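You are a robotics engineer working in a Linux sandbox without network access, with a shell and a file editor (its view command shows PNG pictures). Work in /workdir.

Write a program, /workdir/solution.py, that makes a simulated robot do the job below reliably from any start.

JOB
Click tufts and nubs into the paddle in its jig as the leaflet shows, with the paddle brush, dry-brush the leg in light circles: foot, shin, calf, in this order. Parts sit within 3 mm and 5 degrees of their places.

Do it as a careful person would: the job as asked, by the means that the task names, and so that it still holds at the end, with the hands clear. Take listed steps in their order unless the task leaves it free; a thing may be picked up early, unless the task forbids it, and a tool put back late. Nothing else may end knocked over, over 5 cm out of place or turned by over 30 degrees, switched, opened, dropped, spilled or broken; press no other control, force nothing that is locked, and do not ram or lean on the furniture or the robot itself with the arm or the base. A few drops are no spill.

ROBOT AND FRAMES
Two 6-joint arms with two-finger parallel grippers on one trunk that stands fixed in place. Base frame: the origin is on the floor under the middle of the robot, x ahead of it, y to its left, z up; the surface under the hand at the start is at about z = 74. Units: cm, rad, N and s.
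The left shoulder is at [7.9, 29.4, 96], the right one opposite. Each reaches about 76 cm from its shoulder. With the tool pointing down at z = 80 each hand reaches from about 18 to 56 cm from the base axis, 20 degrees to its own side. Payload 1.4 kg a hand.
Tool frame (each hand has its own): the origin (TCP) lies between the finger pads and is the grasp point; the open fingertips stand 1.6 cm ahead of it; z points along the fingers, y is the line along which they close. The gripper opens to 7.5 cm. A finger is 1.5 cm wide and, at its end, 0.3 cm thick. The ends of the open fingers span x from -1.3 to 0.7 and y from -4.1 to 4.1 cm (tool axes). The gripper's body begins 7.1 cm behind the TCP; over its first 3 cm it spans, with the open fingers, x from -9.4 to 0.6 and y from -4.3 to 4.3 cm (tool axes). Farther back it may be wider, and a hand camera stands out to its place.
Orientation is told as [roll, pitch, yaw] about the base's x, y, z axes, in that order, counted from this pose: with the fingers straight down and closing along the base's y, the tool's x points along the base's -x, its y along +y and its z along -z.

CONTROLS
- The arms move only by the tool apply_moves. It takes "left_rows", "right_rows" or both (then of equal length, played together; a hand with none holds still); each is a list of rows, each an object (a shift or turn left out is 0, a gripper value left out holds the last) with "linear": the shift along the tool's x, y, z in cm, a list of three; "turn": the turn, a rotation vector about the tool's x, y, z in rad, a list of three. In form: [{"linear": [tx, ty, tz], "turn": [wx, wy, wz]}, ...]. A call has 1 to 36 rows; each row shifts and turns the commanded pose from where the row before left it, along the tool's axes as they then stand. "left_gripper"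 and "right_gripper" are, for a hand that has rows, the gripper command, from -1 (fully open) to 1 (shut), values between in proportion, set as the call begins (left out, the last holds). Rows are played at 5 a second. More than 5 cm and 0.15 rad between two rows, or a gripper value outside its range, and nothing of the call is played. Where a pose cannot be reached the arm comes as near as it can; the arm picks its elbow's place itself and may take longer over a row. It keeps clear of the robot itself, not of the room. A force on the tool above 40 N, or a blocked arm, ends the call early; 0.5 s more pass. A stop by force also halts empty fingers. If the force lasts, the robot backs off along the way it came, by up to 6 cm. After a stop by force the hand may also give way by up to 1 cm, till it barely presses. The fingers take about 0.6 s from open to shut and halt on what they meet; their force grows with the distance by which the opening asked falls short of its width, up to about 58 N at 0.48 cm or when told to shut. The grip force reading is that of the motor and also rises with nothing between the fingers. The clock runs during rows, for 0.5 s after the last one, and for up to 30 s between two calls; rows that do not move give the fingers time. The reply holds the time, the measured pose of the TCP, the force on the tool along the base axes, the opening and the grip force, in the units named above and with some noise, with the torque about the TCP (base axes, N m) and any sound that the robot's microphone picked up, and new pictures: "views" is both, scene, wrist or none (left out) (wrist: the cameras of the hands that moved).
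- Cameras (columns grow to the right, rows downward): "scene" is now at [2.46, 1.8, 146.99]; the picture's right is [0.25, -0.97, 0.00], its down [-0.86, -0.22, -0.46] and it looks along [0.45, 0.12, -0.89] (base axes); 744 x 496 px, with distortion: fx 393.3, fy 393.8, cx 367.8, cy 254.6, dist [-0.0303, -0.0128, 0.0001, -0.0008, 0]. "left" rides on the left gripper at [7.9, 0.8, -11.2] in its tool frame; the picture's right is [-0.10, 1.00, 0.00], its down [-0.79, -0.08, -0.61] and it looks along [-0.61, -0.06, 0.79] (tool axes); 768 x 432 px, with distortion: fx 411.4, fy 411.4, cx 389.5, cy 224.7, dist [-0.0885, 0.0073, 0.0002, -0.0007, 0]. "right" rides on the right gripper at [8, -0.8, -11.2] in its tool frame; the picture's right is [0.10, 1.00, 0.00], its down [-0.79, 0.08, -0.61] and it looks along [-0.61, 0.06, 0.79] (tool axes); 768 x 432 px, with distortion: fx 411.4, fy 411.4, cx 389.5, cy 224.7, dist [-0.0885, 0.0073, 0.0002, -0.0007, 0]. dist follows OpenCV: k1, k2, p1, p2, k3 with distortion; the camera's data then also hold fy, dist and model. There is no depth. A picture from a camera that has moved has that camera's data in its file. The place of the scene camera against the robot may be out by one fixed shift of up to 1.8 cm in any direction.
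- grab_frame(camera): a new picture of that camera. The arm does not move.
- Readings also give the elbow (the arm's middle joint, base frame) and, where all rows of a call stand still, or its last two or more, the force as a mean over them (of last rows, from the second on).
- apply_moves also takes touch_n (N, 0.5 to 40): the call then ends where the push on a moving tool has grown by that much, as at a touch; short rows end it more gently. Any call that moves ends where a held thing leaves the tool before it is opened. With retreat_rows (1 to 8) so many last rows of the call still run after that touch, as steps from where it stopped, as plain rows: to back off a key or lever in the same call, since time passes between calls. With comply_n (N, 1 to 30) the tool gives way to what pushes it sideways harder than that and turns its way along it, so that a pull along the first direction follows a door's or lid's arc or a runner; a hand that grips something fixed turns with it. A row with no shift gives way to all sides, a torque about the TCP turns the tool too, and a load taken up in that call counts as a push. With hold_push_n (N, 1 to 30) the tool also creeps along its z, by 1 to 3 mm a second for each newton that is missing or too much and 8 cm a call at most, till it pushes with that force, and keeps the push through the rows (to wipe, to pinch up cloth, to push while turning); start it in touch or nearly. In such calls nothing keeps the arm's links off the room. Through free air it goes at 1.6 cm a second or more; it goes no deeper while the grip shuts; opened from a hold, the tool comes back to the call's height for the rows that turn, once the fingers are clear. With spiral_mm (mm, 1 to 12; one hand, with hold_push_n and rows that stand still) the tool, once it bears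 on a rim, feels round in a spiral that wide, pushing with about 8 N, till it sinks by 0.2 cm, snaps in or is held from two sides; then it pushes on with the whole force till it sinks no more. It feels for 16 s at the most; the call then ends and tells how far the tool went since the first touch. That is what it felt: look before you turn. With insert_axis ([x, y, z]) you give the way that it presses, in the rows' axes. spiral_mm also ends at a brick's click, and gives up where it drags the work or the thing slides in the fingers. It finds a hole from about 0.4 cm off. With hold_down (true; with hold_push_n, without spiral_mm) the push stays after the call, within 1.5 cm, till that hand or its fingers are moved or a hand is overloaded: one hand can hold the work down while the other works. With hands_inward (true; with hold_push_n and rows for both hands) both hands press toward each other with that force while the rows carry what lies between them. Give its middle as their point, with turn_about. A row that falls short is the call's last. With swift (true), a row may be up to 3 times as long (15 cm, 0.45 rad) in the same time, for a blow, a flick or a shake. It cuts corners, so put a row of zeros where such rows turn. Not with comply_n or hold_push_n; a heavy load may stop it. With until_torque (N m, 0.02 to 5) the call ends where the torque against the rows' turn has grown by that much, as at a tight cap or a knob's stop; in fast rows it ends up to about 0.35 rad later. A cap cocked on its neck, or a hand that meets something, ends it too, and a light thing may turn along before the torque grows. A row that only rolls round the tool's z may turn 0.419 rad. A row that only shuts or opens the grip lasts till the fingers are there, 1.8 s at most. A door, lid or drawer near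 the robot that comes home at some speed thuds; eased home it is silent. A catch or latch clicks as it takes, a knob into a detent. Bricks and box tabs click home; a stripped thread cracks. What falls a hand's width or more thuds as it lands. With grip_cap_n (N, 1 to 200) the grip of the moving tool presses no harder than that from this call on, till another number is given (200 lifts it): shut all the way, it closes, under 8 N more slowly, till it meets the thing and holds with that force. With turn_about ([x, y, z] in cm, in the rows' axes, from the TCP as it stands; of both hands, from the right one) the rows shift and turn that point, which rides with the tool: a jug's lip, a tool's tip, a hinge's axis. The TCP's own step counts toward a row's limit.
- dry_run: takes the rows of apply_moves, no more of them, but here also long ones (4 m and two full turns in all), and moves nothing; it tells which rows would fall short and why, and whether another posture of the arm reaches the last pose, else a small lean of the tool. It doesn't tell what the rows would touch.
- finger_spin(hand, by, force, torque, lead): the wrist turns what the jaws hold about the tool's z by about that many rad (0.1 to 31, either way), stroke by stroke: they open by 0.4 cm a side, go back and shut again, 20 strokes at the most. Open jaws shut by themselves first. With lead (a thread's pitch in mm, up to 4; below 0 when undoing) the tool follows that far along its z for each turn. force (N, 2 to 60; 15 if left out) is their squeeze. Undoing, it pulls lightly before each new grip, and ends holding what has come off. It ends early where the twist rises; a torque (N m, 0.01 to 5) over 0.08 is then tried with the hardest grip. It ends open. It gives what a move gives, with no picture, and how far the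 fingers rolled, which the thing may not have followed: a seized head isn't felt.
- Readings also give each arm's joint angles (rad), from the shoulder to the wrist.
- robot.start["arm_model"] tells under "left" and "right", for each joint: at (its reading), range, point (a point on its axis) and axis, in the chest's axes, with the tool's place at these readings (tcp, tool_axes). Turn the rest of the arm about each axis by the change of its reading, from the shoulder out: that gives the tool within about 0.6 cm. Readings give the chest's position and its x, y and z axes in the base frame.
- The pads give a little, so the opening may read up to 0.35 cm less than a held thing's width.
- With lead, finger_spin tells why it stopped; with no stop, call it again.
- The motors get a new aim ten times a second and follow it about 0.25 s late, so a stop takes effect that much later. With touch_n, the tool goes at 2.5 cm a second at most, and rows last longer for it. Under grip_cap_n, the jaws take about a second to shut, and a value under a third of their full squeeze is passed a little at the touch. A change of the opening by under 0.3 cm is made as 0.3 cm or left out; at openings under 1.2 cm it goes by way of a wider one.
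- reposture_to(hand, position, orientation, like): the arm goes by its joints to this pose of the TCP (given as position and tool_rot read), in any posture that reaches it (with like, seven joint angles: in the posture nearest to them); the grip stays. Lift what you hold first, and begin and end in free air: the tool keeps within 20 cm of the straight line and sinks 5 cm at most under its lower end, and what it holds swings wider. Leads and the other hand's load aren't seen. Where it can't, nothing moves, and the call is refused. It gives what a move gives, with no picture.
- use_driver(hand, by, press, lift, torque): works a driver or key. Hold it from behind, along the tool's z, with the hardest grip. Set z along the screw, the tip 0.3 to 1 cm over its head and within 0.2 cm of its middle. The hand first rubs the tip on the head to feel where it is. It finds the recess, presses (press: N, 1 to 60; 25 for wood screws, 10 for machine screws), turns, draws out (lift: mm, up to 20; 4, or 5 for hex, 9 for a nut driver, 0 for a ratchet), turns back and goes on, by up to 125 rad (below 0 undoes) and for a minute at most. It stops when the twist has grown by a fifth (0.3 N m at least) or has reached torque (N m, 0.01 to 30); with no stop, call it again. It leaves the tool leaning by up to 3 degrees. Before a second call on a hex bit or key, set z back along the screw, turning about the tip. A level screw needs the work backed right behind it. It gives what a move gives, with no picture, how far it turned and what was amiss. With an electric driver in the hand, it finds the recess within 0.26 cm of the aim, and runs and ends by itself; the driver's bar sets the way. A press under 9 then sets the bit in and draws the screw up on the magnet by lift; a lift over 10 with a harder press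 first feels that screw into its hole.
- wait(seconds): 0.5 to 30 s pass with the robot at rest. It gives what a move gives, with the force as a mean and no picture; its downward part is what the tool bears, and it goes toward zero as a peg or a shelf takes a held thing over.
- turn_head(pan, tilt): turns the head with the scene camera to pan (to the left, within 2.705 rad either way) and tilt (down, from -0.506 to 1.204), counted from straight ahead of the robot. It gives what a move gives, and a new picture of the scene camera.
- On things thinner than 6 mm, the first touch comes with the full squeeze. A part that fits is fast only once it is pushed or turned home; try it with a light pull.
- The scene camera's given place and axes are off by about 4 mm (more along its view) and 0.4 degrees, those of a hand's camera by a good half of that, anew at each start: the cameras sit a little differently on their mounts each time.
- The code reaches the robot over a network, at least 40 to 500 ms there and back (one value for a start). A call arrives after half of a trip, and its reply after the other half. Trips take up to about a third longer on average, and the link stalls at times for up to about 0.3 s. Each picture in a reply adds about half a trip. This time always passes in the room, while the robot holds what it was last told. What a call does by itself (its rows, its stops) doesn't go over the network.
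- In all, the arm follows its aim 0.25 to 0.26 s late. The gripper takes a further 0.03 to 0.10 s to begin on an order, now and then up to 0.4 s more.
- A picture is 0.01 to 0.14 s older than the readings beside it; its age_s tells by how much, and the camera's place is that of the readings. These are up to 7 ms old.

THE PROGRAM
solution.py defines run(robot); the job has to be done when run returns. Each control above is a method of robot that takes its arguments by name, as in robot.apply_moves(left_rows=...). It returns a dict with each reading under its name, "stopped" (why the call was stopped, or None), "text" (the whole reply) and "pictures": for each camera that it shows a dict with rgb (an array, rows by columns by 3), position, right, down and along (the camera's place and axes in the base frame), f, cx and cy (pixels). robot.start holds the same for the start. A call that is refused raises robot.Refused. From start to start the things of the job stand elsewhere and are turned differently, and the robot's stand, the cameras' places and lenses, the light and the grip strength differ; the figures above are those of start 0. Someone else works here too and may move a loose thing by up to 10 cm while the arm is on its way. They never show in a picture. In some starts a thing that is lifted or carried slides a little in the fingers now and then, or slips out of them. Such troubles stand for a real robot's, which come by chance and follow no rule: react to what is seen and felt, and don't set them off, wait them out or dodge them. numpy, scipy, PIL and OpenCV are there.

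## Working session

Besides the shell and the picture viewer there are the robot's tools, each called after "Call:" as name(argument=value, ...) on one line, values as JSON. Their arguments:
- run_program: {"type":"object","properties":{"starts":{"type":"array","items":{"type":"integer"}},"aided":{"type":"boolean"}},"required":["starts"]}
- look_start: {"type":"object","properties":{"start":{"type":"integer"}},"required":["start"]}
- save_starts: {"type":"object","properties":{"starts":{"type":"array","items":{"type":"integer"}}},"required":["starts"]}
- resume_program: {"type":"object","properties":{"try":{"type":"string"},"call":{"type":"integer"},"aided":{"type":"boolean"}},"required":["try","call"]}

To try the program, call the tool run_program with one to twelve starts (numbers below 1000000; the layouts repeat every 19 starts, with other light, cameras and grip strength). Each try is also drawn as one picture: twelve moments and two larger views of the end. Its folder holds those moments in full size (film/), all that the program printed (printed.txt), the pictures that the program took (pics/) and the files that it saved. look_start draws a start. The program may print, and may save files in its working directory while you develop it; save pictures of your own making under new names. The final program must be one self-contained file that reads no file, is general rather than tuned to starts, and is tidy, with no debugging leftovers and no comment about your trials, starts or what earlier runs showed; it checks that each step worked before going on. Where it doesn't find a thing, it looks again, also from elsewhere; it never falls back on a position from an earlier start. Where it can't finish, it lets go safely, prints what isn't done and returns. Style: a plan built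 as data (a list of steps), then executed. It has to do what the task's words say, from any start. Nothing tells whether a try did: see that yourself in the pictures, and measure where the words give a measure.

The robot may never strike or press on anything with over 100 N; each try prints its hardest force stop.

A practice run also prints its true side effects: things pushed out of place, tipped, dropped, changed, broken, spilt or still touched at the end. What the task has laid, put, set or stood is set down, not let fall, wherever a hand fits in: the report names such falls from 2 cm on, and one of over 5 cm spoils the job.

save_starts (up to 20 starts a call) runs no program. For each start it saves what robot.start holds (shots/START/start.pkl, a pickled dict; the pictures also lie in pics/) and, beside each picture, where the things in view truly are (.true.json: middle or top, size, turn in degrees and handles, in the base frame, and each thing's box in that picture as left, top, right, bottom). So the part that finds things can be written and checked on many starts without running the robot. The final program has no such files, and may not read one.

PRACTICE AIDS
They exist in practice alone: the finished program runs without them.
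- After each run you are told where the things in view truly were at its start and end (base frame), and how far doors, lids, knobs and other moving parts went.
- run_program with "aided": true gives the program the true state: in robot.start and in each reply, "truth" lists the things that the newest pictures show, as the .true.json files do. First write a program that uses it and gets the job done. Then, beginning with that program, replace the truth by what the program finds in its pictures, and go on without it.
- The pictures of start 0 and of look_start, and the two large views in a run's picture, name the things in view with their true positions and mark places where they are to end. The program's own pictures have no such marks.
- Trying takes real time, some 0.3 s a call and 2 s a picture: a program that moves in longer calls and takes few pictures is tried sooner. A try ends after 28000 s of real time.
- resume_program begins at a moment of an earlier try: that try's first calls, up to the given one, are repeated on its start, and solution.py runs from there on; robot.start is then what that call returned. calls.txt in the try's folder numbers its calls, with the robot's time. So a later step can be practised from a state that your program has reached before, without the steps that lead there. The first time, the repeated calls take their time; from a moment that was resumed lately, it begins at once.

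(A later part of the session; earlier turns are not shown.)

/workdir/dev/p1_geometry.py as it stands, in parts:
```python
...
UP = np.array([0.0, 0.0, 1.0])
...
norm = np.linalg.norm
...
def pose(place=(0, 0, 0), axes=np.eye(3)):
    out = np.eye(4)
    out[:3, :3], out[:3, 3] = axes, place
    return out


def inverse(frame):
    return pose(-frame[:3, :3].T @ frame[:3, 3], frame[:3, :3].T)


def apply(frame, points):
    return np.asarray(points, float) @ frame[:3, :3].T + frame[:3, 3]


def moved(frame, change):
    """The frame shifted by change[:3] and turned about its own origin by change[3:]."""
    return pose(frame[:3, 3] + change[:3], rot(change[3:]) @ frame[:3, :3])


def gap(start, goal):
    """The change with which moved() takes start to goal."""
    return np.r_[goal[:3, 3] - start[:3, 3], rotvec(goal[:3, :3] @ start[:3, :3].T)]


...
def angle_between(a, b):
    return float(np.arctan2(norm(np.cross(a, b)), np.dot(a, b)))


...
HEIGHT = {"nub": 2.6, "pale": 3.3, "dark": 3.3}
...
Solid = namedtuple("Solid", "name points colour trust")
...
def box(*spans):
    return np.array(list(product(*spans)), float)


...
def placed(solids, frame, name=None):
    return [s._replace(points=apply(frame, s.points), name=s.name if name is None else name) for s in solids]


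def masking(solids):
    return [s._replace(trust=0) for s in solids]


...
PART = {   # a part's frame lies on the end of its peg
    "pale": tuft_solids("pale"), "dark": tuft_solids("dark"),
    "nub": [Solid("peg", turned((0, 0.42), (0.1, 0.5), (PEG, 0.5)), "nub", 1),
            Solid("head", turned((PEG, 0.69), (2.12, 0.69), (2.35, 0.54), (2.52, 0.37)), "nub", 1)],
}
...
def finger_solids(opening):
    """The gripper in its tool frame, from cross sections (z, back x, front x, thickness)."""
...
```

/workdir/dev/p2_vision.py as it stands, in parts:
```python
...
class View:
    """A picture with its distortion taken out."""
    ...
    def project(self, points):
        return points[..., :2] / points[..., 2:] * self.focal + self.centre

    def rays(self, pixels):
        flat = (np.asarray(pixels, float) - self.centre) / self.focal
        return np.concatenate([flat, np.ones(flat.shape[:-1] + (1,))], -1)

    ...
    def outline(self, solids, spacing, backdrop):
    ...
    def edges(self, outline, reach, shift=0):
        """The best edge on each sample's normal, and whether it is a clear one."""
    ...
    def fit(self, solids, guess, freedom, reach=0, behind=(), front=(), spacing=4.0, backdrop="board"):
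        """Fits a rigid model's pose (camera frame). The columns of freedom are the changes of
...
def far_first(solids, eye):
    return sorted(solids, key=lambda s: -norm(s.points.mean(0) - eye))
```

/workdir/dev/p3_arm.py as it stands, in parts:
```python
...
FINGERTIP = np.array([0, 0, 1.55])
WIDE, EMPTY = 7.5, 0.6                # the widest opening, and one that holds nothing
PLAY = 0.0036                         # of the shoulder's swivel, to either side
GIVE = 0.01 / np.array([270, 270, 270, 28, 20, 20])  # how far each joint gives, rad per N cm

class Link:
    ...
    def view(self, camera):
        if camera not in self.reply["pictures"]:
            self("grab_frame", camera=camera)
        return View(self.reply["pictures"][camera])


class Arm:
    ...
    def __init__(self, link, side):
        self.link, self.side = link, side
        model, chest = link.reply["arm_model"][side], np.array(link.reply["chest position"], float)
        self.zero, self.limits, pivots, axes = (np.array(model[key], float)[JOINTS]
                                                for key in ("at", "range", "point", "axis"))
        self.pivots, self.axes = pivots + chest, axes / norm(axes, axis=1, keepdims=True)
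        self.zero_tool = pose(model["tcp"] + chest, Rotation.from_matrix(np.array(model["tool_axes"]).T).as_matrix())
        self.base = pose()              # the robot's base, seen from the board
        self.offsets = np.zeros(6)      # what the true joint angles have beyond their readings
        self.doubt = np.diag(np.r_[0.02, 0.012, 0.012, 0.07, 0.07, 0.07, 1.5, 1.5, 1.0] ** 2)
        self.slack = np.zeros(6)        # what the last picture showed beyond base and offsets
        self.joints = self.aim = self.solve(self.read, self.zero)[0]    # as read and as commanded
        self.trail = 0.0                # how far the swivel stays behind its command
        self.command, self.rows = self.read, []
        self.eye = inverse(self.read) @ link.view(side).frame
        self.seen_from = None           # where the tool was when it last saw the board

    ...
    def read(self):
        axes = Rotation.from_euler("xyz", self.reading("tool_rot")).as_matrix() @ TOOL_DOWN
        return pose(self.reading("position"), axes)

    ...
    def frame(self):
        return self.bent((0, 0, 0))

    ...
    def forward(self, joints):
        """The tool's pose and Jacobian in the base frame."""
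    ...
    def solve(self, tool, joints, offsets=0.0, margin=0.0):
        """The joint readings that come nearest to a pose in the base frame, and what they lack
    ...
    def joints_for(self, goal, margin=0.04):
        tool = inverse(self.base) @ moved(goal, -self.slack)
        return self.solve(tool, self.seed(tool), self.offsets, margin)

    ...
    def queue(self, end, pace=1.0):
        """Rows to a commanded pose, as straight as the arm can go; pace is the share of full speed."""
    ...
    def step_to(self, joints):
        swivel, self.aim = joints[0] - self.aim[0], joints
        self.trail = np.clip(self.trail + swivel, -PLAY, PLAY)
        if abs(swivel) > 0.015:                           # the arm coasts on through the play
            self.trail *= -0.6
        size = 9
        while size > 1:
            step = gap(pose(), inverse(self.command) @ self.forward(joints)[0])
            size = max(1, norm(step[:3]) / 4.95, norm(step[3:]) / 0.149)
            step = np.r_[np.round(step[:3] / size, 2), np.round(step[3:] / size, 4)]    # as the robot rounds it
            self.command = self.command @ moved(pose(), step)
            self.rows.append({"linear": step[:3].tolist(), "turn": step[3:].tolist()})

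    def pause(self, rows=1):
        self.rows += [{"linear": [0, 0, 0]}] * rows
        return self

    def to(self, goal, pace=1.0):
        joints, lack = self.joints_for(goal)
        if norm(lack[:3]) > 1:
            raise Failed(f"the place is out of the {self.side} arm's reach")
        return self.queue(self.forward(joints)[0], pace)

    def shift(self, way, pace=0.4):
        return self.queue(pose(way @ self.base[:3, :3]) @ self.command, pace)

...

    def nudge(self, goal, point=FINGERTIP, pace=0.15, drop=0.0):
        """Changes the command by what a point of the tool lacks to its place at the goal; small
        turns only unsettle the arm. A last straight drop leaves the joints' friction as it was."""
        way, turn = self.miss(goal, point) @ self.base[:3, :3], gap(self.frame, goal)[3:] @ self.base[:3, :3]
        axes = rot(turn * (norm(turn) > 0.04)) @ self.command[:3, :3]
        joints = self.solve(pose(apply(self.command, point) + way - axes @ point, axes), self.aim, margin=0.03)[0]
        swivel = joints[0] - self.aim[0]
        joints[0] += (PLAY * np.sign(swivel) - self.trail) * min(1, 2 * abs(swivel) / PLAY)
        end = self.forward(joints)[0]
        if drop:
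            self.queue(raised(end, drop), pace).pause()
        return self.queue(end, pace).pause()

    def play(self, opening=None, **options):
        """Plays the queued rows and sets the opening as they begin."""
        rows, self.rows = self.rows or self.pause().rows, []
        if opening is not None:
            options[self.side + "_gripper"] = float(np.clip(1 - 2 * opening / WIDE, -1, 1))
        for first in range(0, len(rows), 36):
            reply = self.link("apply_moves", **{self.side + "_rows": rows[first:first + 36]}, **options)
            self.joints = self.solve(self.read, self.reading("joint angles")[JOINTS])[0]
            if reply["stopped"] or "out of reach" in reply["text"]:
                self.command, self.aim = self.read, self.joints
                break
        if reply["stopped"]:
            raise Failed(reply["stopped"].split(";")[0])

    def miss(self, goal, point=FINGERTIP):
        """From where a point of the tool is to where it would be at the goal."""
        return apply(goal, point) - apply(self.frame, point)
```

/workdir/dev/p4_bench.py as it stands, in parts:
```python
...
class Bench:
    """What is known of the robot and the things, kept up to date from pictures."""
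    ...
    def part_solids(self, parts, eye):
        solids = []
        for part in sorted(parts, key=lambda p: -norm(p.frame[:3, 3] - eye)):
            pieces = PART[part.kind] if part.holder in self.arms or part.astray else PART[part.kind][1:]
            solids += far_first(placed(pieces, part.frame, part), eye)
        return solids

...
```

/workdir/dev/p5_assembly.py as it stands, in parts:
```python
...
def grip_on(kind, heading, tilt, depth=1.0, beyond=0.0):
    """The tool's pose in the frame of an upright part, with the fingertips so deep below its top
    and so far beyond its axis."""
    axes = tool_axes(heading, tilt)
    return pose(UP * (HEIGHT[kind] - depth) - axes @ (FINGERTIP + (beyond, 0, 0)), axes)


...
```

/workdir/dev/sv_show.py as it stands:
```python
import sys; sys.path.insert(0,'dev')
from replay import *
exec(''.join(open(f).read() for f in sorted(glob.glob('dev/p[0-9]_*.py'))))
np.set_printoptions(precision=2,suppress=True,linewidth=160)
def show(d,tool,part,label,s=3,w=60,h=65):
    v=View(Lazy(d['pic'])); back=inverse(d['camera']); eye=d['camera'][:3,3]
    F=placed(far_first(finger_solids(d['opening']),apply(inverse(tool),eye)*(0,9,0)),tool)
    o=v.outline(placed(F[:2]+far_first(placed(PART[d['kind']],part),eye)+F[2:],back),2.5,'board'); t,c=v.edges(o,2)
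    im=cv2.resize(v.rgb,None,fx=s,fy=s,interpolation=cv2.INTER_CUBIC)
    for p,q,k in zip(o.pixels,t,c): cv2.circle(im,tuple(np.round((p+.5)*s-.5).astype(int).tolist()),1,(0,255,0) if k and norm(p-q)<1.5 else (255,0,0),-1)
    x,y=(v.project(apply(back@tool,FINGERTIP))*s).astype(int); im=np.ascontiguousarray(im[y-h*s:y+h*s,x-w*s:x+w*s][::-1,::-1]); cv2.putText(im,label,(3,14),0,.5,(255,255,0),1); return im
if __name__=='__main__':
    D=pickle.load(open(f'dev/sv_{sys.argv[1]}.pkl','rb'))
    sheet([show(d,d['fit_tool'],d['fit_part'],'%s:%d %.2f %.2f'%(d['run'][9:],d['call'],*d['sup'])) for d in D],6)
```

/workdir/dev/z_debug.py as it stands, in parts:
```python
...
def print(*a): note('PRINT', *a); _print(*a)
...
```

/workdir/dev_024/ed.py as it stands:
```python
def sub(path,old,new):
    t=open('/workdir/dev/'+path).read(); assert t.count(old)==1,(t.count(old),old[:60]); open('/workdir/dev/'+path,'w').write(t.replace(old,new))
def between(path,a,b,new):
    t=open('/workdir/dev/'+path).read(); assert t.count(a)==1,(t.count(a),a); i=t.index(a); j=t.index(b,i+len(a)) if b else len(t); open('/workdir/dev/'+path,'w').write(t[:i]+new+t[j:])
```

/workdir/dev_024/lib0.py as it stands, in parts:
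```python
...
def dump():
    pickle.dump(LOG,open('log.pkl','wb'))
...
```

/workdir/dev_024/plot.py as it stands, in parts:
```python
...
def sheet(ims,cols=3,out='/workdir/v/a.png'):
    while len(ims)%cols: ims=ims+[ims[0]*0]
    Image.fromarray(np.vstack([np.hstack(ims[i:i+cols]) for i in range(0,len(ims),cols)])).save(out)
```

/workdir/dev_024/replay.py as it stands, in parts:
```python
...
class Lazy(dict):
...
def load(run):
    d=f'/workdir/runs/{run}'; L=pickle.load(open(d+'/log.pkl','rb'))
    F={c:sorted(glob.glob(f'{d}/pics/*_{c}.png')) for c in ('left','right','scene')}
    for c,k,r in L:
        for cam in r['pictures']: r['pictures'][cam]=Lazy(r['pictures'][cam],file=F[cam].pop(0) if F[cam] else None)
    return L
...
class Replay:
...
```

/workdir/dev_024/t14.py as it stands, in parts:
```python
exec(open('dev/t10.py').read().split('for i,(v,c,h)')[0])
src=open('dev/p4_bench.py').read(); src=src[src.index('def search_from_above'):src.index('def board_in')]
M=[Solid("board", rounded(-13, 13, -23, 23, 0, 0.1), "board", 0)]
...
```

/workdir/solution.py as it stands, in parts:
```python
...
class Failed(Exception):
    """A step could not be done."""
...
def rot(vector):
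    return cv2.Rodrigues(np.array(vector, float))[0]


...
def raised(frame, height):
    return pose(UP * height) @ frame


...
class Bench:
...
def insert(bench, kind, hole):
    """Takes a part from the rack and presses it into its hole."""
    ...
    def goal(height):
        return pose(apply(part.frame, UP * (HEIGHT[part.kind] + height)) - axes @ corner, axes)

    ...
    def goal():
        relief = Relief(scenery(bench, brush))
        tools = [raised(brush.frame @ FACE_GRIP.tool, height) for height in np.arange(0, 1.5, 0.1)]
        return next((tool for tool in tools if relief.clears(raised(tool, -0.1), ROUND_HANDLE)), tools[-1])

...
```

View /workdir/v/a.png

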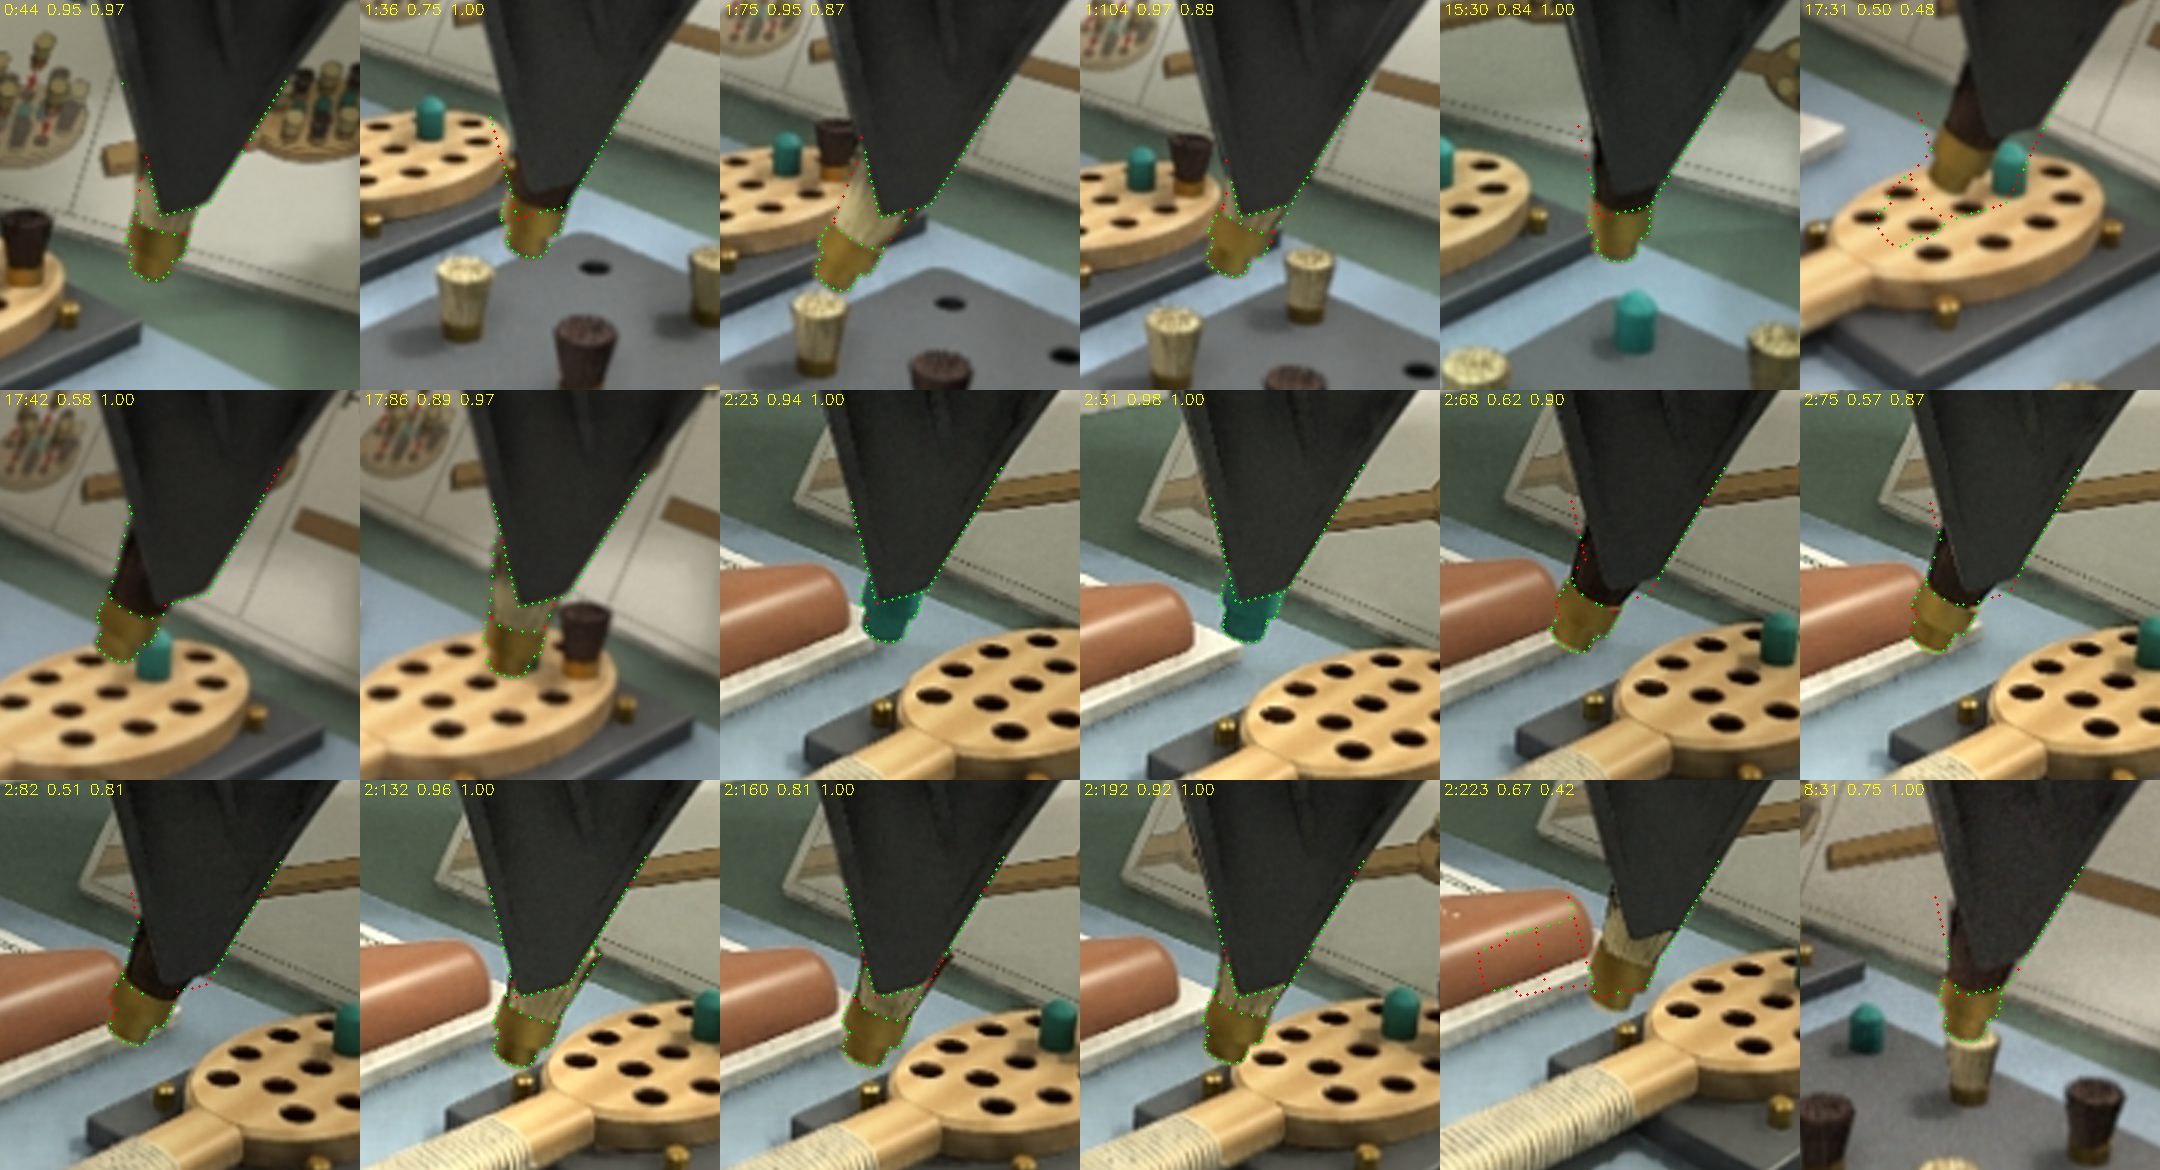

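```bash
cd /workdir; cat > dev/sv2.py <<'E'
exec(open('dev/sv_show.py').read().split("if __name__")[0])
D=pickle.load(open('dev/sv_025.pkl','rb'))
class B: pass
def bench_of(d):
    b=B(); b.view=View(Lazy(d['pic'])); b.viewer=B(); b.viewer.camera=d['camera']; b.fit=lambda *a,**k:Bench.fit(b,*a,**k); return b
def hand_fit(d,b,tip=0):
    tool=d['tool']; F=finger_solids(d['opening'])
    F=far_first([s._replace(trust={'finger':1,'fingertip':tip,'body':0}[s.name]) for s in F],apply(inverse(tool),d['camera'][:3,3])*(0,9,0))
    F+=masking([Solid('tail',box((-12,4),(-3,3),(-4.3,-12)),'finger',0),Solid('part',box((-1.2,1.6),(-1,1),(-0.3,3)),'finger',0)])
    other=placed(finger_solids(7.5),d['other'])
    for reach in (54,6):
        hand=b.fit(placed(F,tool),tool,(0.5,0.02),reach,front=other,spacing=2.0); tool=hand.frame
    return hand,F
if __name__=='__main__':
  ims=[]
  for d in D:
    b=bench_of(d); h,F=hand_fit(d,b,1); t=h.frame
    back=inverse(d['camera']); px=lambda T:b.view.project(apply(back@T,FINGERTIP))
    print(d['run'][9:],d['call'],d['kind'],'%.2f'%h.support,h.samples,'vs old px',px(t)-px(d['fit_tool']),gap(pose(),inverse(d['fit_tool'])@t)*[1,1,1,57,57,57],'vs prior',gap(pose(),inverse(d['tool'])@t)*[1,1,1,57,57,57])
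    o=b.view.outline(placed(F,back@t),3,'board'); e,c=b.view.edges(o,2); s=1.5
    im=cv2.resize(b.view.rgb,None,fx=s,fy=s)
    for p,q,k in zip(o.pixels,e,c): cv2.circle(im,tuple(np.round((p+.5)*s-.5).astype(int).tolist()),1,(0,255,0) if k and norm(p-q)<1.5 else (255,0,0),-1)
    ims.append(im[220:648,350:850][::-1,::-1])
  sheet([ims[i] for i in (0,1,5,10,16,17)],3)
E
python3 dev/sv2.py
```

```text
0 44 pale 0.96 51 vs old px [ 1.22 -0.29] [ 0.05  0.11  0.07 -1.27  0.84 -0.55] vs prior [-0.28  0.01  0.13 -2.78  4.17 -0.02]
1 36 dark 1.00 57 vs old px [-2.26  6.57] [-0.33  0.39 -0.25 -1.4   1.63 -0.37] vs prior [ 0.2   0.11  0.23 -2.36  4.43  0.13]
1 75 pale 1.00 42 vs old px [ 2.71 -4.03] [ 0.22  0.19  0.37 -0.53  0.05 -0.26] vs prior [ 0.14  0.13  0.06 -2.24  3.93  0.27]
1 104 pale 0.98 44 vs old px [ 1.17 -0.93] [ 0.04  0.38  0.25 -1.02  0.47 -0.2 ] vs prior [-0.09  0.24 -0.04 -2.53  3.99  0.4 ]
15 30 dark 1.00 41 vs old px [-0.39  1.33] [-0.06  0.08 -0.05 -0.87  0.11 -0.5 ] vs prior [ 0.3  -0.13  0.68 -1.96  3.41  0.09]
17 31 dark 0.92 59 vs old px [-9.68 23.91] [-1.28  0.78 -1.21 -2.24  5.54  0.19] vs prior [-0.1   0.11  0.17 -2.03  4.27  0.22]
17 42 dark 0.95 60 vs old px [ 1.55 -1.64] [ 0.06  0.61  0.39 -0.62  1.79 -0.11] vs prior [ 0.52  0.4   0.07 -2.35  4.89  0.43]
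17 86 pale 0.96 57 vs old px [ 1.76 -1.53] [ 0.08  0.52  0.36 -0.64  1.42 -0.4 ] vs prior [ 0.22  0.22  0.23 -2.71  4.69  0.34]
2 23 nub 0.98 57 vs old px [ 1.15 -1.42] [ 0.05  0.59  0.38 -0.4   0.82 -0.61] vs prior [ 0.55  0.21  0.17 -2.48  4.56  0.11]
2 31 nub 0.98 57 vs old px [ 1.45 -2.18] [ 0.08  0.57  0.42 -0.01  0.72 -0.8 ] vs prior [ 0.2   0.15 -0.09 -2.17  3.68  0.03]
2 68 dark 0.98 59 vs old px [-1.3  3. ] [-0.16  0.28 -0.06 -1.13  0.41 -0.3 ] vs prior [ 0.06  0.13  0.04 -2.14  3.57 -0.02]
2 75 dark 0.98 61 vs old px [-0.16  2.73] [-0.11  0.25 -0.07 -1.45  1.56 -0.19] vs prior [ 0.48  0.43 -0.05 -2.44  4.83  0.08]
2 82 dark 0.98 61 vs old px [-0.09  2.2 ] [-0.07  0.09 -0.11 -1.43  1.06 -0.33] vs prior [ 0.34  0.15  0.07 -2.52  4.42 -0.02]
2 132 pale 0.98 60 vs old px [ 1.37 -1.63] [ 0.09  0.56  0.38 -0.63  0.64 -1.18] vs prior [ 0.54  0.25  0.26 -2.63  4.67 -0.04]
2 160 pale 0.98 62 vs old px [ 2.32 -1.54] [ 0.12  0.81  0.47 -0.83  1.85 -1.55] vs prior [ 0.53  0.15  0.08 -2.57  4.62 -0.02]
2 192 pale 1.00 58 vs old px [ 2.06 -1.69] [ 0.1   0.53  0.37 -0.93  1.49 -0.8 ] vs prior [ 0.48 -0.14  0.19 -2.99  4.25  0.1 ]
2 223 pale 1.00 61 vs old px [-8.63 16.85] [-0.91  0.23 -0.98 -1.99  1.47 -0.25] vs prior [ 0.37 -0.04 -0.07 -2.73  4.73 -0.07]
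8 31 dark 0.98 51 vs old px [-3.73  6.09] [-0.37  0.34 -0.23 -1.14 -0.23 -0.46] vs prior [ 0.15  0.01  0.41 -2.48  3.82  0.13]
```

View /workdir/v/a.png

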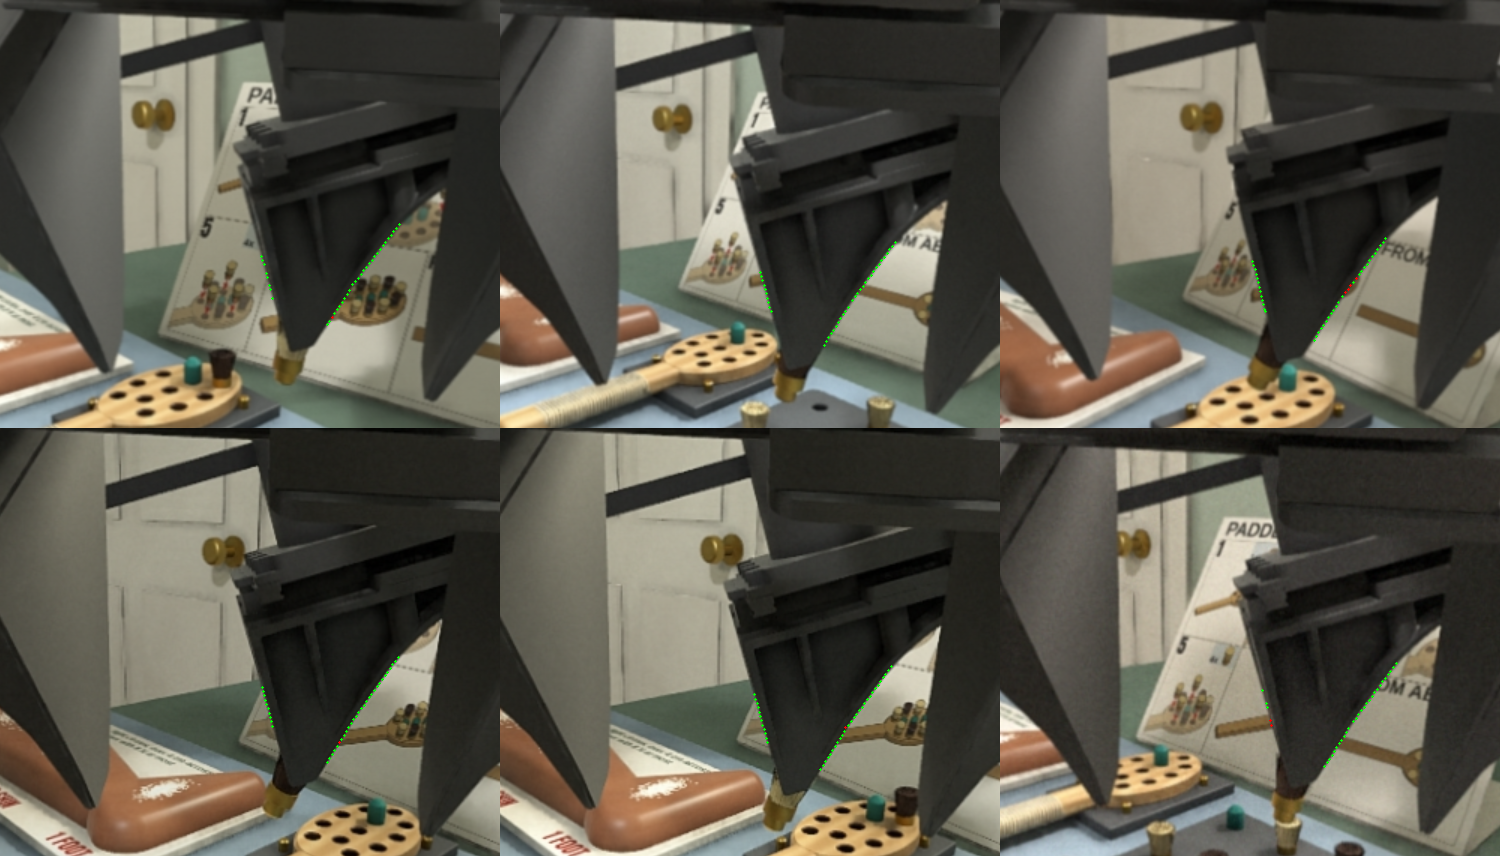

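```bash
cd /workdir; cat > dev/sv3.py <<'E'
exec(open('dev/sv2.py').read().split("\nif __name__")[0])
rows=[]
for d in D:
    b=bench_of(d); h,F=hand_fit(d,b,1); back=inverse(d['camera']); eye=d['camera'][:3,3]
    o=b.view.outline(placed(F,back@h.frame),2,'board'); e,c=b.view.edges(o,2); X=apply(inverse(back@h.frame),o.points)
    tool=d['tool']; still=(d['run'][9:],d['call']) in(('1',104),('2',160),('2',192),('2',223),('17',86),('2',132))
    guess=tool@d['offset']; G=placed(far_first(finger_solids(d['opening']),apply(inverse(tool),eye)*(0,9,0)),tool)
    if still:
        for reach in(21,3):
            f=b.fit(far_first(placed(PART[d['kind']][:2]+masking(PART[d['kind']][2:]),guess),eye),guess,(np.array([.5,0,.5]),0,tool[:3,:3]),reach,spacing=1.5); guess=f.frame
        tool=guess@inverse(d['offset'])
    cam=inverse(tool)@d['camera']; out=[]
    for sel in (X[:,0]>-.5,X[:,0]<-.5):
        r=b.view.rays(e[sel&c])@cam[:3,:3].T; y=np.sign(np.median(X[sel,1]))*d['opening']/2
        P=cam[:3,3]+r*((y-cam[1,3])/r[:,1:2]); k=np.polyfit(P[:,2],P[:,0],1)
        for _ in range(2): ok=np.abs(np.polyval(k,P[:,2])-P[:,0])<.06; k=np.polyfit(P[ok,2],P[ok,0],1)
        out+=[*np.polyval(k,[0,-3.5]),P[:,2].min(),P[:,2].max(),y]
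    print(d['run'][9:],d['call'],'%.2f'%f.support if still else '    ',np.array(out),cam[:3,3]); rows.append([still]+out)
A=np.array(rows); print(A[A[:,0]==1].mean(0),A.mean(0))
E
python3 dev/sv3.py
```

```text
0 44      [ 0.33  0.35 -2.9  -0.63  0.81 -2.65 -6.64 -2.74  0.95 -0.81] [  2.   -27.35 -10.75]
1 36      [ 0.79  0.71 -3.31 -0.94 -0.82 -2.19 -6.12 -2.62  1.04 -0.82] [  1.24 -26.71 -10.59]
1 75      [ 0.67  0.62 -2.93 -1.81 -0.81 -2.06 -5.97 -2.86  0.85 -0.81] [  2.02 -26.62 -11.08]
1 104 0.88 [ 0.74  0.73 -3.03 -0.6   0.81 -2.1  -6.04 -2.82  0.93 -0.81] [  2.31 -26.75 -10.69]Traceback (most recent call last):
  File "/workdir/dev/sv3.py", line 15, in <module>
    P=cam[:3,3]+r*((y-cam[1,3])/r[:,1:2]); k=np.polyfit(P[:,2],P[:,0],1)
                                             ~~~~~~~~~~^^^^^^^^^^^^^^^^^
    raise TypeError("expected non-empty vector for x")
TypeError: expected non-empty vector for x
```

```bash
cd /workdir; sed -i 's/^    cam=inverse(tool)@d/    if ((X[:,0]>-.5)\&c).sum()<5: continue\n&/; s/y=np.sign(np.median(X\[sel,1\]))\*d/y=-d/' dev/sv3.py; python3 dev/sv3.py | cut -c1-90
```

```text
0 44      [ 0.42  0.44 -3.35 -1.21 -0.81 -2.65 -6.64 -2.74  0.95 -0.81] [  2.   -27.35 -10
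1 36      [ 0.79  0.71 -3.31 -0.94 -0.82 -2.19 -6.12 -2.62  1.04 -0.82] [  1.24 -26.71 -10
1 75      [ 0.67  0.62 -2.93 -1.81 -0.81 -2.06 -5.97 -2.86  0.85 -0.81] [  2.02 -26.62 -11
17 31      [ 0.49  0.45 -3.45 -1.08 -0.79 -2.38 -6.16 -2.86  0.99 -0.79] [  0.28 -27.13 -1
17 42      [ 1.11  1.03 -3.57 -1.34 -0.79 -1.55 -5.46 -2.86  0.72 -0.79] [  1.4  -27.   -1
17 86 1.00 [ 0.63  0.58 -3.21 -1.1  -0.79 -2.39 -6.42 -2.6   1.03 -0.79] [  1.28 -27.05 -1
2 23      [ 1.14  1.07 -3.35 -1.11 -0.6  -1.7  -5.61 -2.77  0.87 -0.6 ] [  1.36 -26.85 -10
2 31      [ 0.78  0.78 -3.54 -1.14 -0.6  -1.71 -5.57 -3.1   0.58 -0.6 ] [  1.52 -26.82 -10
2 68      [ 0.64  0.65 -3.46 -1.27 -0.81 -2.03 -5.79 -3.02  0.75 -0.81] [  1.35 -26.68 -10
2 75      [ 1.08  0.98 -3.66 -1.34 -0.81 -1.44 -5.29 -3.05  0.63 -0.81] [  1.19 -26.8  -10
2 82      [ 0.92  0.86 -3.48 -1.14 -0.81 -1.84 -5.67 -2.9   0.83 -0.81] [  0.9  -26.81 -10
2 132 1.00 [ 0.78  0.71 -3.51 -1.18 -0.81 -1.96 -5.83 -2.86  0.78 -0.81] [  0.54 -26.57 -1
2 160 1.00 [ 0.7   0.62 -3.36 -1.05 -0.81 -2.25 -6.11 -2.71  1.07 -0.81] [  0.64 -26.47  -
2 192 1.00 [ 0.69  0.69 -3.19 -1.11 -0.81 -2.33 -6.27 -2.69  1.15 -0.81] [  1.12 -26.74 -1
2 223 1.00 [ 0.71  0.61 -3.38 -1.05 -0.79 -2.25 -6.14 -2.74  0.91 -0.79] [  0.69 -26.57 -1
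8 31      [ 0.7   0.73 -3.01 -1.04 -0.8  -2.49 -6.35 -2.51  1.29 -0.8 ] [  1.65 -27.18 -10
[ 1.    0.7   0.64 -3.33 -1.1  -0.8  -2.24 -6.16 -2.72  0.99 -0.8 ] [ 0.31  0.77  0.72 -3.
```

```bash
cd /workdir; cat > dev/sv4.py <<'E'
exec(open('dev/sv2.py').read().split("\nif __name__")[0])
def side(d,b):
    tool=d['tool']; eye=d['camera'][:3,3]; y=np.sign(apply(inverse(tool),eye)[1])*d['opening']/2
    wedge=[Solid('finger',np.array([(0.72,y,1.6),(-0.5,y,1.6),(-6.75,y,-4),(0.63,y,-4)]),'finger',1)]
    ends=[Solid('end',box(xs,[y],zs),'finger',0) for xs,zs in(((-1.6,1.6),(-0.8,3)),((-9,3),(-3.4,-5)))]
    other=placed(finger_solids(7.5),d['other'])
    for reach in (36,6):
        hand=b.fit(placed(wedge+ends,tool),tool,(np.array([.5,0,.5]),np.array([0,.003,0]),tool[:3,:3]),reach,front=other,spacing=2.0); tool=hand.frame
    kind=d['kind']; head,fits=pose(UP*(HEIGHT[kind]-0.5)),[]
    for swing in np.arange(-1.2,1.3,0.2):
        guess=tool@moved(d['offset']@head,np.array([0,0,0,0,swing,0]))
        solids=far_first(placed(PART[kind],guess@inverse(head)),eye)
        fits.append(b.fit(solids,guess,(np.array([0.2,0,0.2]),np.array([0,0.1,0]),tool[:3,:3]),9,front=placed(wedge,tool),spacing=1.5))
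    best=max(fits,key=lambda f:f.support*f.samples**.3)
    return hand,best,inverse(tool)@best.frame@inverse(head)
ims=[]
for d in D:
    b=bench_of(d); h,f,off=side(d,b); head=UP*(HEIGHT[d['kind']]-.5)
    T=[t for t in d['truth'] if 'tuft' in t['name'] or 'nub' in t['name']]; t=max(T,key=lambda t:t['centre'][2])
    print(d['run'][9:],d['call'],d['kind'],'%.2f %.2f'%(h.support,f.support),f.samples,'hand',(gap(pose(),inverse(d['tool'])@h.frame)*[1,1,1,57,57,57])[[0,2,4]],'peg',(gap(d['offset'],off)*[1,1,1,57,57,57])[[0,2,4]],'head',apply(off,head)[[0,2]],'tilt %.0f'%np.degrees(angle_between((h.frame@off)[:3,2],UP)),t.get('tilt'))
    ims.append(show(d,h.frame,h.frame@off,'%s:%d'%(d['run'][9:],d['call']),3,40,45))
sheet(ims,6)
E
python3 dev/sv4.py
```

```text
0 44 pale 0.84 0.99 48 hand [-0.22  0.14  0.08] peg [ 0.39 -0.35  9.27] head [-0.07  0.81] tilt 9 9
1 36 dark 0.88 0.99 49 hand [ 0.09 -0.02  0.11] peg [-0.02  0.03 -0.42] head [-0.14  1.02] tilt 11 13
1 75 pale 0.87 0.89 54 hand [-0.02 -0.23  0.08] peg [ 0.82 -0.73 22.98] head [0.08 1.3 ] tilt 31 27
1 104 pale 0.92 0.90 43 hand [-0.01 -0.18  0.07] peg [-0.13 -0.01  4.35] head [-0.54  0.96] tilt 22 19
15 30 dark 0.92 1.00 47 hand [0.03 0.39 0.06] peg [ 0.23 -0.21  8.77] head [-0.23  0.92] tilt 7 6
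17 31 dark 0.85 1.00 54 hand [-0.2  -0.13 -0.04] peg [ 1.21 -0.68 22.46] head [0.29 0.81] tilt 22 24
17 42 dark 0.85 1.00 53 hand [ 0.4 -0.3  0.1] peg [ -0.43   0.85 -22.14] head [0.31 0.74] tilt 21 22
17 86 pale 0.82 0.98 52 hand [ 0.11 -0.04  0.11] peg [ 0.07 -0.05  1.99] head [0.16 1.1 ] tilt 10 9
2 23 nub 0.88 1.00 33 hand [ 0.44 -0.15  0.1 ] peg [-0.03  0.12 -4.66] head [-0.08  0.94] tilt 6 12
2 31 nub 0.93 1.00 32 hand [ 0.12 -0.42  0.01] peg [ 0.08 -0.05 10.23] head [-0.18  0.95] tilt 8 12
2 68 dark 0.92 0.90 52 hand [-0.02 -0.29 -0.02] peg [ 0.3  -0.2   7.15] head [0.03 0.95] tilt 21 23
2 75 dark 0.89 0.90 53 hand [ 0.35 -0.48  0.12] peg [-0.01  0.08  0.11] head [0.03 0.96] tilt 24 24
2 82 dark 0.90 0.82 52 hand [ 0.23 -0.24  0.08] peg [0.03 0.16 3.96] head [0.03 1.  ] tilt 24 24
2 132 pale 0.89 0.99 55 hand [ 0.42 -0.07  0.09] peg [-0.06  0.23  0.77] head [-0.44  1.36] tilt 21 17
2 160 pale 0.89 1.00 57 hand [ 0.41 -0.21  0.09] peg [0.04 0.05 3.01] head [-0.27  1.29] tilt 20 18
2 192 pale 0.90 1.00 51 hand [0.37 0.1  0.09] peg [-0.06 -0.05 -1.73] head [-0.18  1.02] tilt 16 17
2 223 pale 0.89 0.99 51 hand [ 0.24 -0.25  0.1 ] peg [0.01 0.05 1.24] head [-0.05  1.18] tilt 18 18
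8 31 dark 0.90 1.00 54 hand [0.07 0.21 0.05] peg [ 0.51 -0.29 10.34] head [0.08 1.01] tilt 9 10
```

```bash
cd /workdir; python3 - <<'E'
import sys; sys.path.insert(0,'dev')
from ed import *
sub('p3_arm.py',"PLAY = 0.0036                         # of the shoulder's swivel, to either side\n","PLAY = np.array([0.008, 0.012, 0, 0, 0, 0])          # a turn that takes up the shoulder's play\n")
sub('p3_arm.py',"        self.trail = 0.0                # how far the swivel stays behind its command\n        self.command, self.rows = self.read, []\n","        self.goal, self.command, self.rows = None, self.read, []\n")
between('p3_arm.py',"        swivel, self.aim = joints[0]","        while size > 1","        self.aim, size = joints, 9\n")
between('p3_arm.py',"    def to(self, goal","    def shift",'''    def ease_down(self, end, pace):
        """Comes slowly down to a commanded pose, always from the same side, so that the joints'
        play and friction act the same way each time."""
        start = self.solve(raised(end, 1), self.aim, margin=0.03)[0] - PLAY
        return self.queue(self.forward(start)[0], pace).pause().queue(end, 0.07)

    def to(self, goal, pace=1.0, ease=False):
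        joints, lack = self.joints_for(goal)
        if norm(lack[:3]) > 1:
            raise Failed(f"the place is out of the {self.side} arm's reach")
        self.goal = goal
        return (self.ease_down if ease else self.queue)(self.forward(joints)[0], pace)

''')
between('p3_arm.py',"    def nudge(self","    def play",'''    def nudge(self, goal, point=FINGERTIP, pace=0.2, ease=False, gain=1.0):
        """Changes the command by what a point of the tool lacks to its place at the goal. Of what
        it missed the last goal by, only a share is made good. Small turns only unsettle the arm."""
        way = (self.miss(goal, point) - (1 - gain) * self.miss(self.goal, point)) @ self.base[:3, :3]
        turn = gap(self.frame, goal)[3:] @ self.base[:3, :3]
        axes = rot(turn * (norm(turn) > 0.04)) @ self.command[:3, :3]
        self.goal, end = goal, pose(apply(self.command, point) + way - axes @ point, axes)
        return (self.ease_down if ease else self.queue)(end, pace).pause()

''')
sub('p4_bench.py',"key=lambda p: -norm(p.frame[:3, 3] - eye)):","key=lambda p: -norm((p.frame[:3, 3] - eye) @ self.paddle.frame[:3, :2])):")
E
cat > dev/an27.py <<'E'
import sys; sys.path.insert(0,'dev')
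from replay import *
from multiprocessing import Pool
N={}; exec(''.join(open(f).read() for f in sorted(glob.glob('dev/p[0-9]_*.py'))),N)
def one(run):
    G={}; exec(compile(open(f'runs/{run}/solution.py').read(),'s','exec'),G); D=[]; oc=G['check_held']; B=G['Bench']
    def ch(b,p):
        old=B.part_solids; B.part_solids=N['Bench'].part_solids
        f=N['fit_held'](b,p); B.part_solids=old
        D.append((run,R.i,p.kind,p.frame[2,3]-77.5,f.support,f.samples,np.linalg.norm((f.frame-p.frame)[:3,3]))); oc(b,p)
    G['check_held']=ch
    def stop(*a): raise Stop
    G['take_brush']=stop; G['_print']=lambda *a:0
    R=Replay(load(run),9999)
    try: G['run'](R)
    except Stop: pass
    return D
if __name__=='__main__':
    import cv2; cv2.setNumThreads(1)
    D=sum(Pool(2).map(one,[f'024_start{s}' for s in (112,114,115,118,119,120,121,122,123)],1),[]); pickle.dump(D,open('dev/held.pkl','wb'))
    for k in('nub','pale','dark'):
        for hi in(1,0):
            A=np.array([d[4:] for d in D if d[2]==k and (d[3]>2.6)==hi]); print(k,hi,len(A),np.percentile(A,[0,2,10,50,98,100],axis=0).T.round(2).tolist())
    for d in D:
        if d[4]<.42 or d[6]>.1: print(d[0][9:],*d[1:3],np.round(d[3:],2))
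E
time python3 dev/an27.py
```

```text
nub 1 27 [[0.34, 0.35, 0.39, 0.47, 0.58, 0.6], [65.0, 65.52, 66.6, 71.0, 90.92, 93.0], [0.0, 0.01, 0.01, 0.02, 0.22, 0.32]]
nub 0 76 [[0.39, 0.43, 0.45, 0.52, 0.64, 0.66], [68.0, 68.0, 69.5, 82.0, 90.0, 91.0], [0.0, 0.0, 0.01, 0.01, 0.06, 0.14]]
pale 1 43 [[0.51, 0.54, 0.59, 0.74, 0.84, 0.88], [77.0, 77.0, 85.0, 92.0, 102.16, 103.0], [0.01, 0.01, 0.02, 0.03, 0.12, 0.29]]
pale 0 140 [[0.36, 0.4, 0.48, 0.62, 0.83, 0.85], [45.0, 61.0, 71.0, 92.5, 104.22, 107.0], [0.0, 0.0, 0.01, 0.02, 0.1, 0.16]]
dark 1 36 [[0.41, 0.57, 0.68, 0.9, 0.97, 0.98], [61.0, 61.0, 62.5, 68.5, 75.2, 78.0], [0.01, 0.01, 0.02, 0.02, 0.03, 0.04]]
dark 0 106 [[0.56, 0.67, 0.73, 0.89, 0.98, 1.0], [56.0, 59.0, 63.0, 69.0, 75.0, 76.0], [0.0, 0.0, 0.0, 0.01, 0.03, 0.04]]
112 154 pale [ 0.68  0.52 97.    0.16]
112 157 pale [ 0.99  0.4  88.    0.11]
112 158 pale [ 1.23  0.53 90.    0.11]
114 25 nub [3.68e+00 4.20e-01 6.70e+01 2.00e-02]
114 40 nub [3.93e+00 4.00e-01 7.00e+01 3.00e-02]
115 31 nub [1.31e+00 3.90e-01 7.40e+01 3.00e-02]
115 43 nub [ 3.9   0.4  77.    0.32]
115 58 pale [  3.72   0.69 102.     0.29]
115 156 pale [1.49e+00 4.00e-01 7.70e+01 3.00e-02]
115 157 pale [9.5e-01 3.6e-01 5.3e+01 5.0e-02]
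115 158 pale [1.42e+00 3.60e-01 7.50e+01 4.00e-02]
118 40 nub [3.63e+00 4.10e-01 6.60e+01 2.00e-02]
118 130 pale [ 1.57  0.54 77.    0.1 ]
119 25 nub [3.87e+00 4.20e-01 6.70e+01 3.00e-02]
119 36 nub [3.65e+00 3.80e-01 6.50e+01 2.00e-02]
119 111 pale [1.2e+00 4.0e-01 7.1e+01 4.0e-02]
119 124 pale [ 1.06  0.42 63.    0.  ]
120 38 nub [3.98e+00 4.10e-01 6.90e+01 4.00e-02]
120 101 dark [3.99e+00 4.10e-01 6.90e+01 3.00e-02]
122 26 nub [ 3.85  0.34 67.    0.13]
122 27 nub [ 1.58  0.47 72.    0.14]
122 37 nub [ 3.74  0.41 66.    0.08]
123 37 nub [3.62e+00 3.50e-01 7.10e+01 1.00e-02]
real	1m21.731s
user	2m24.976s
sys	0m0.842s
```

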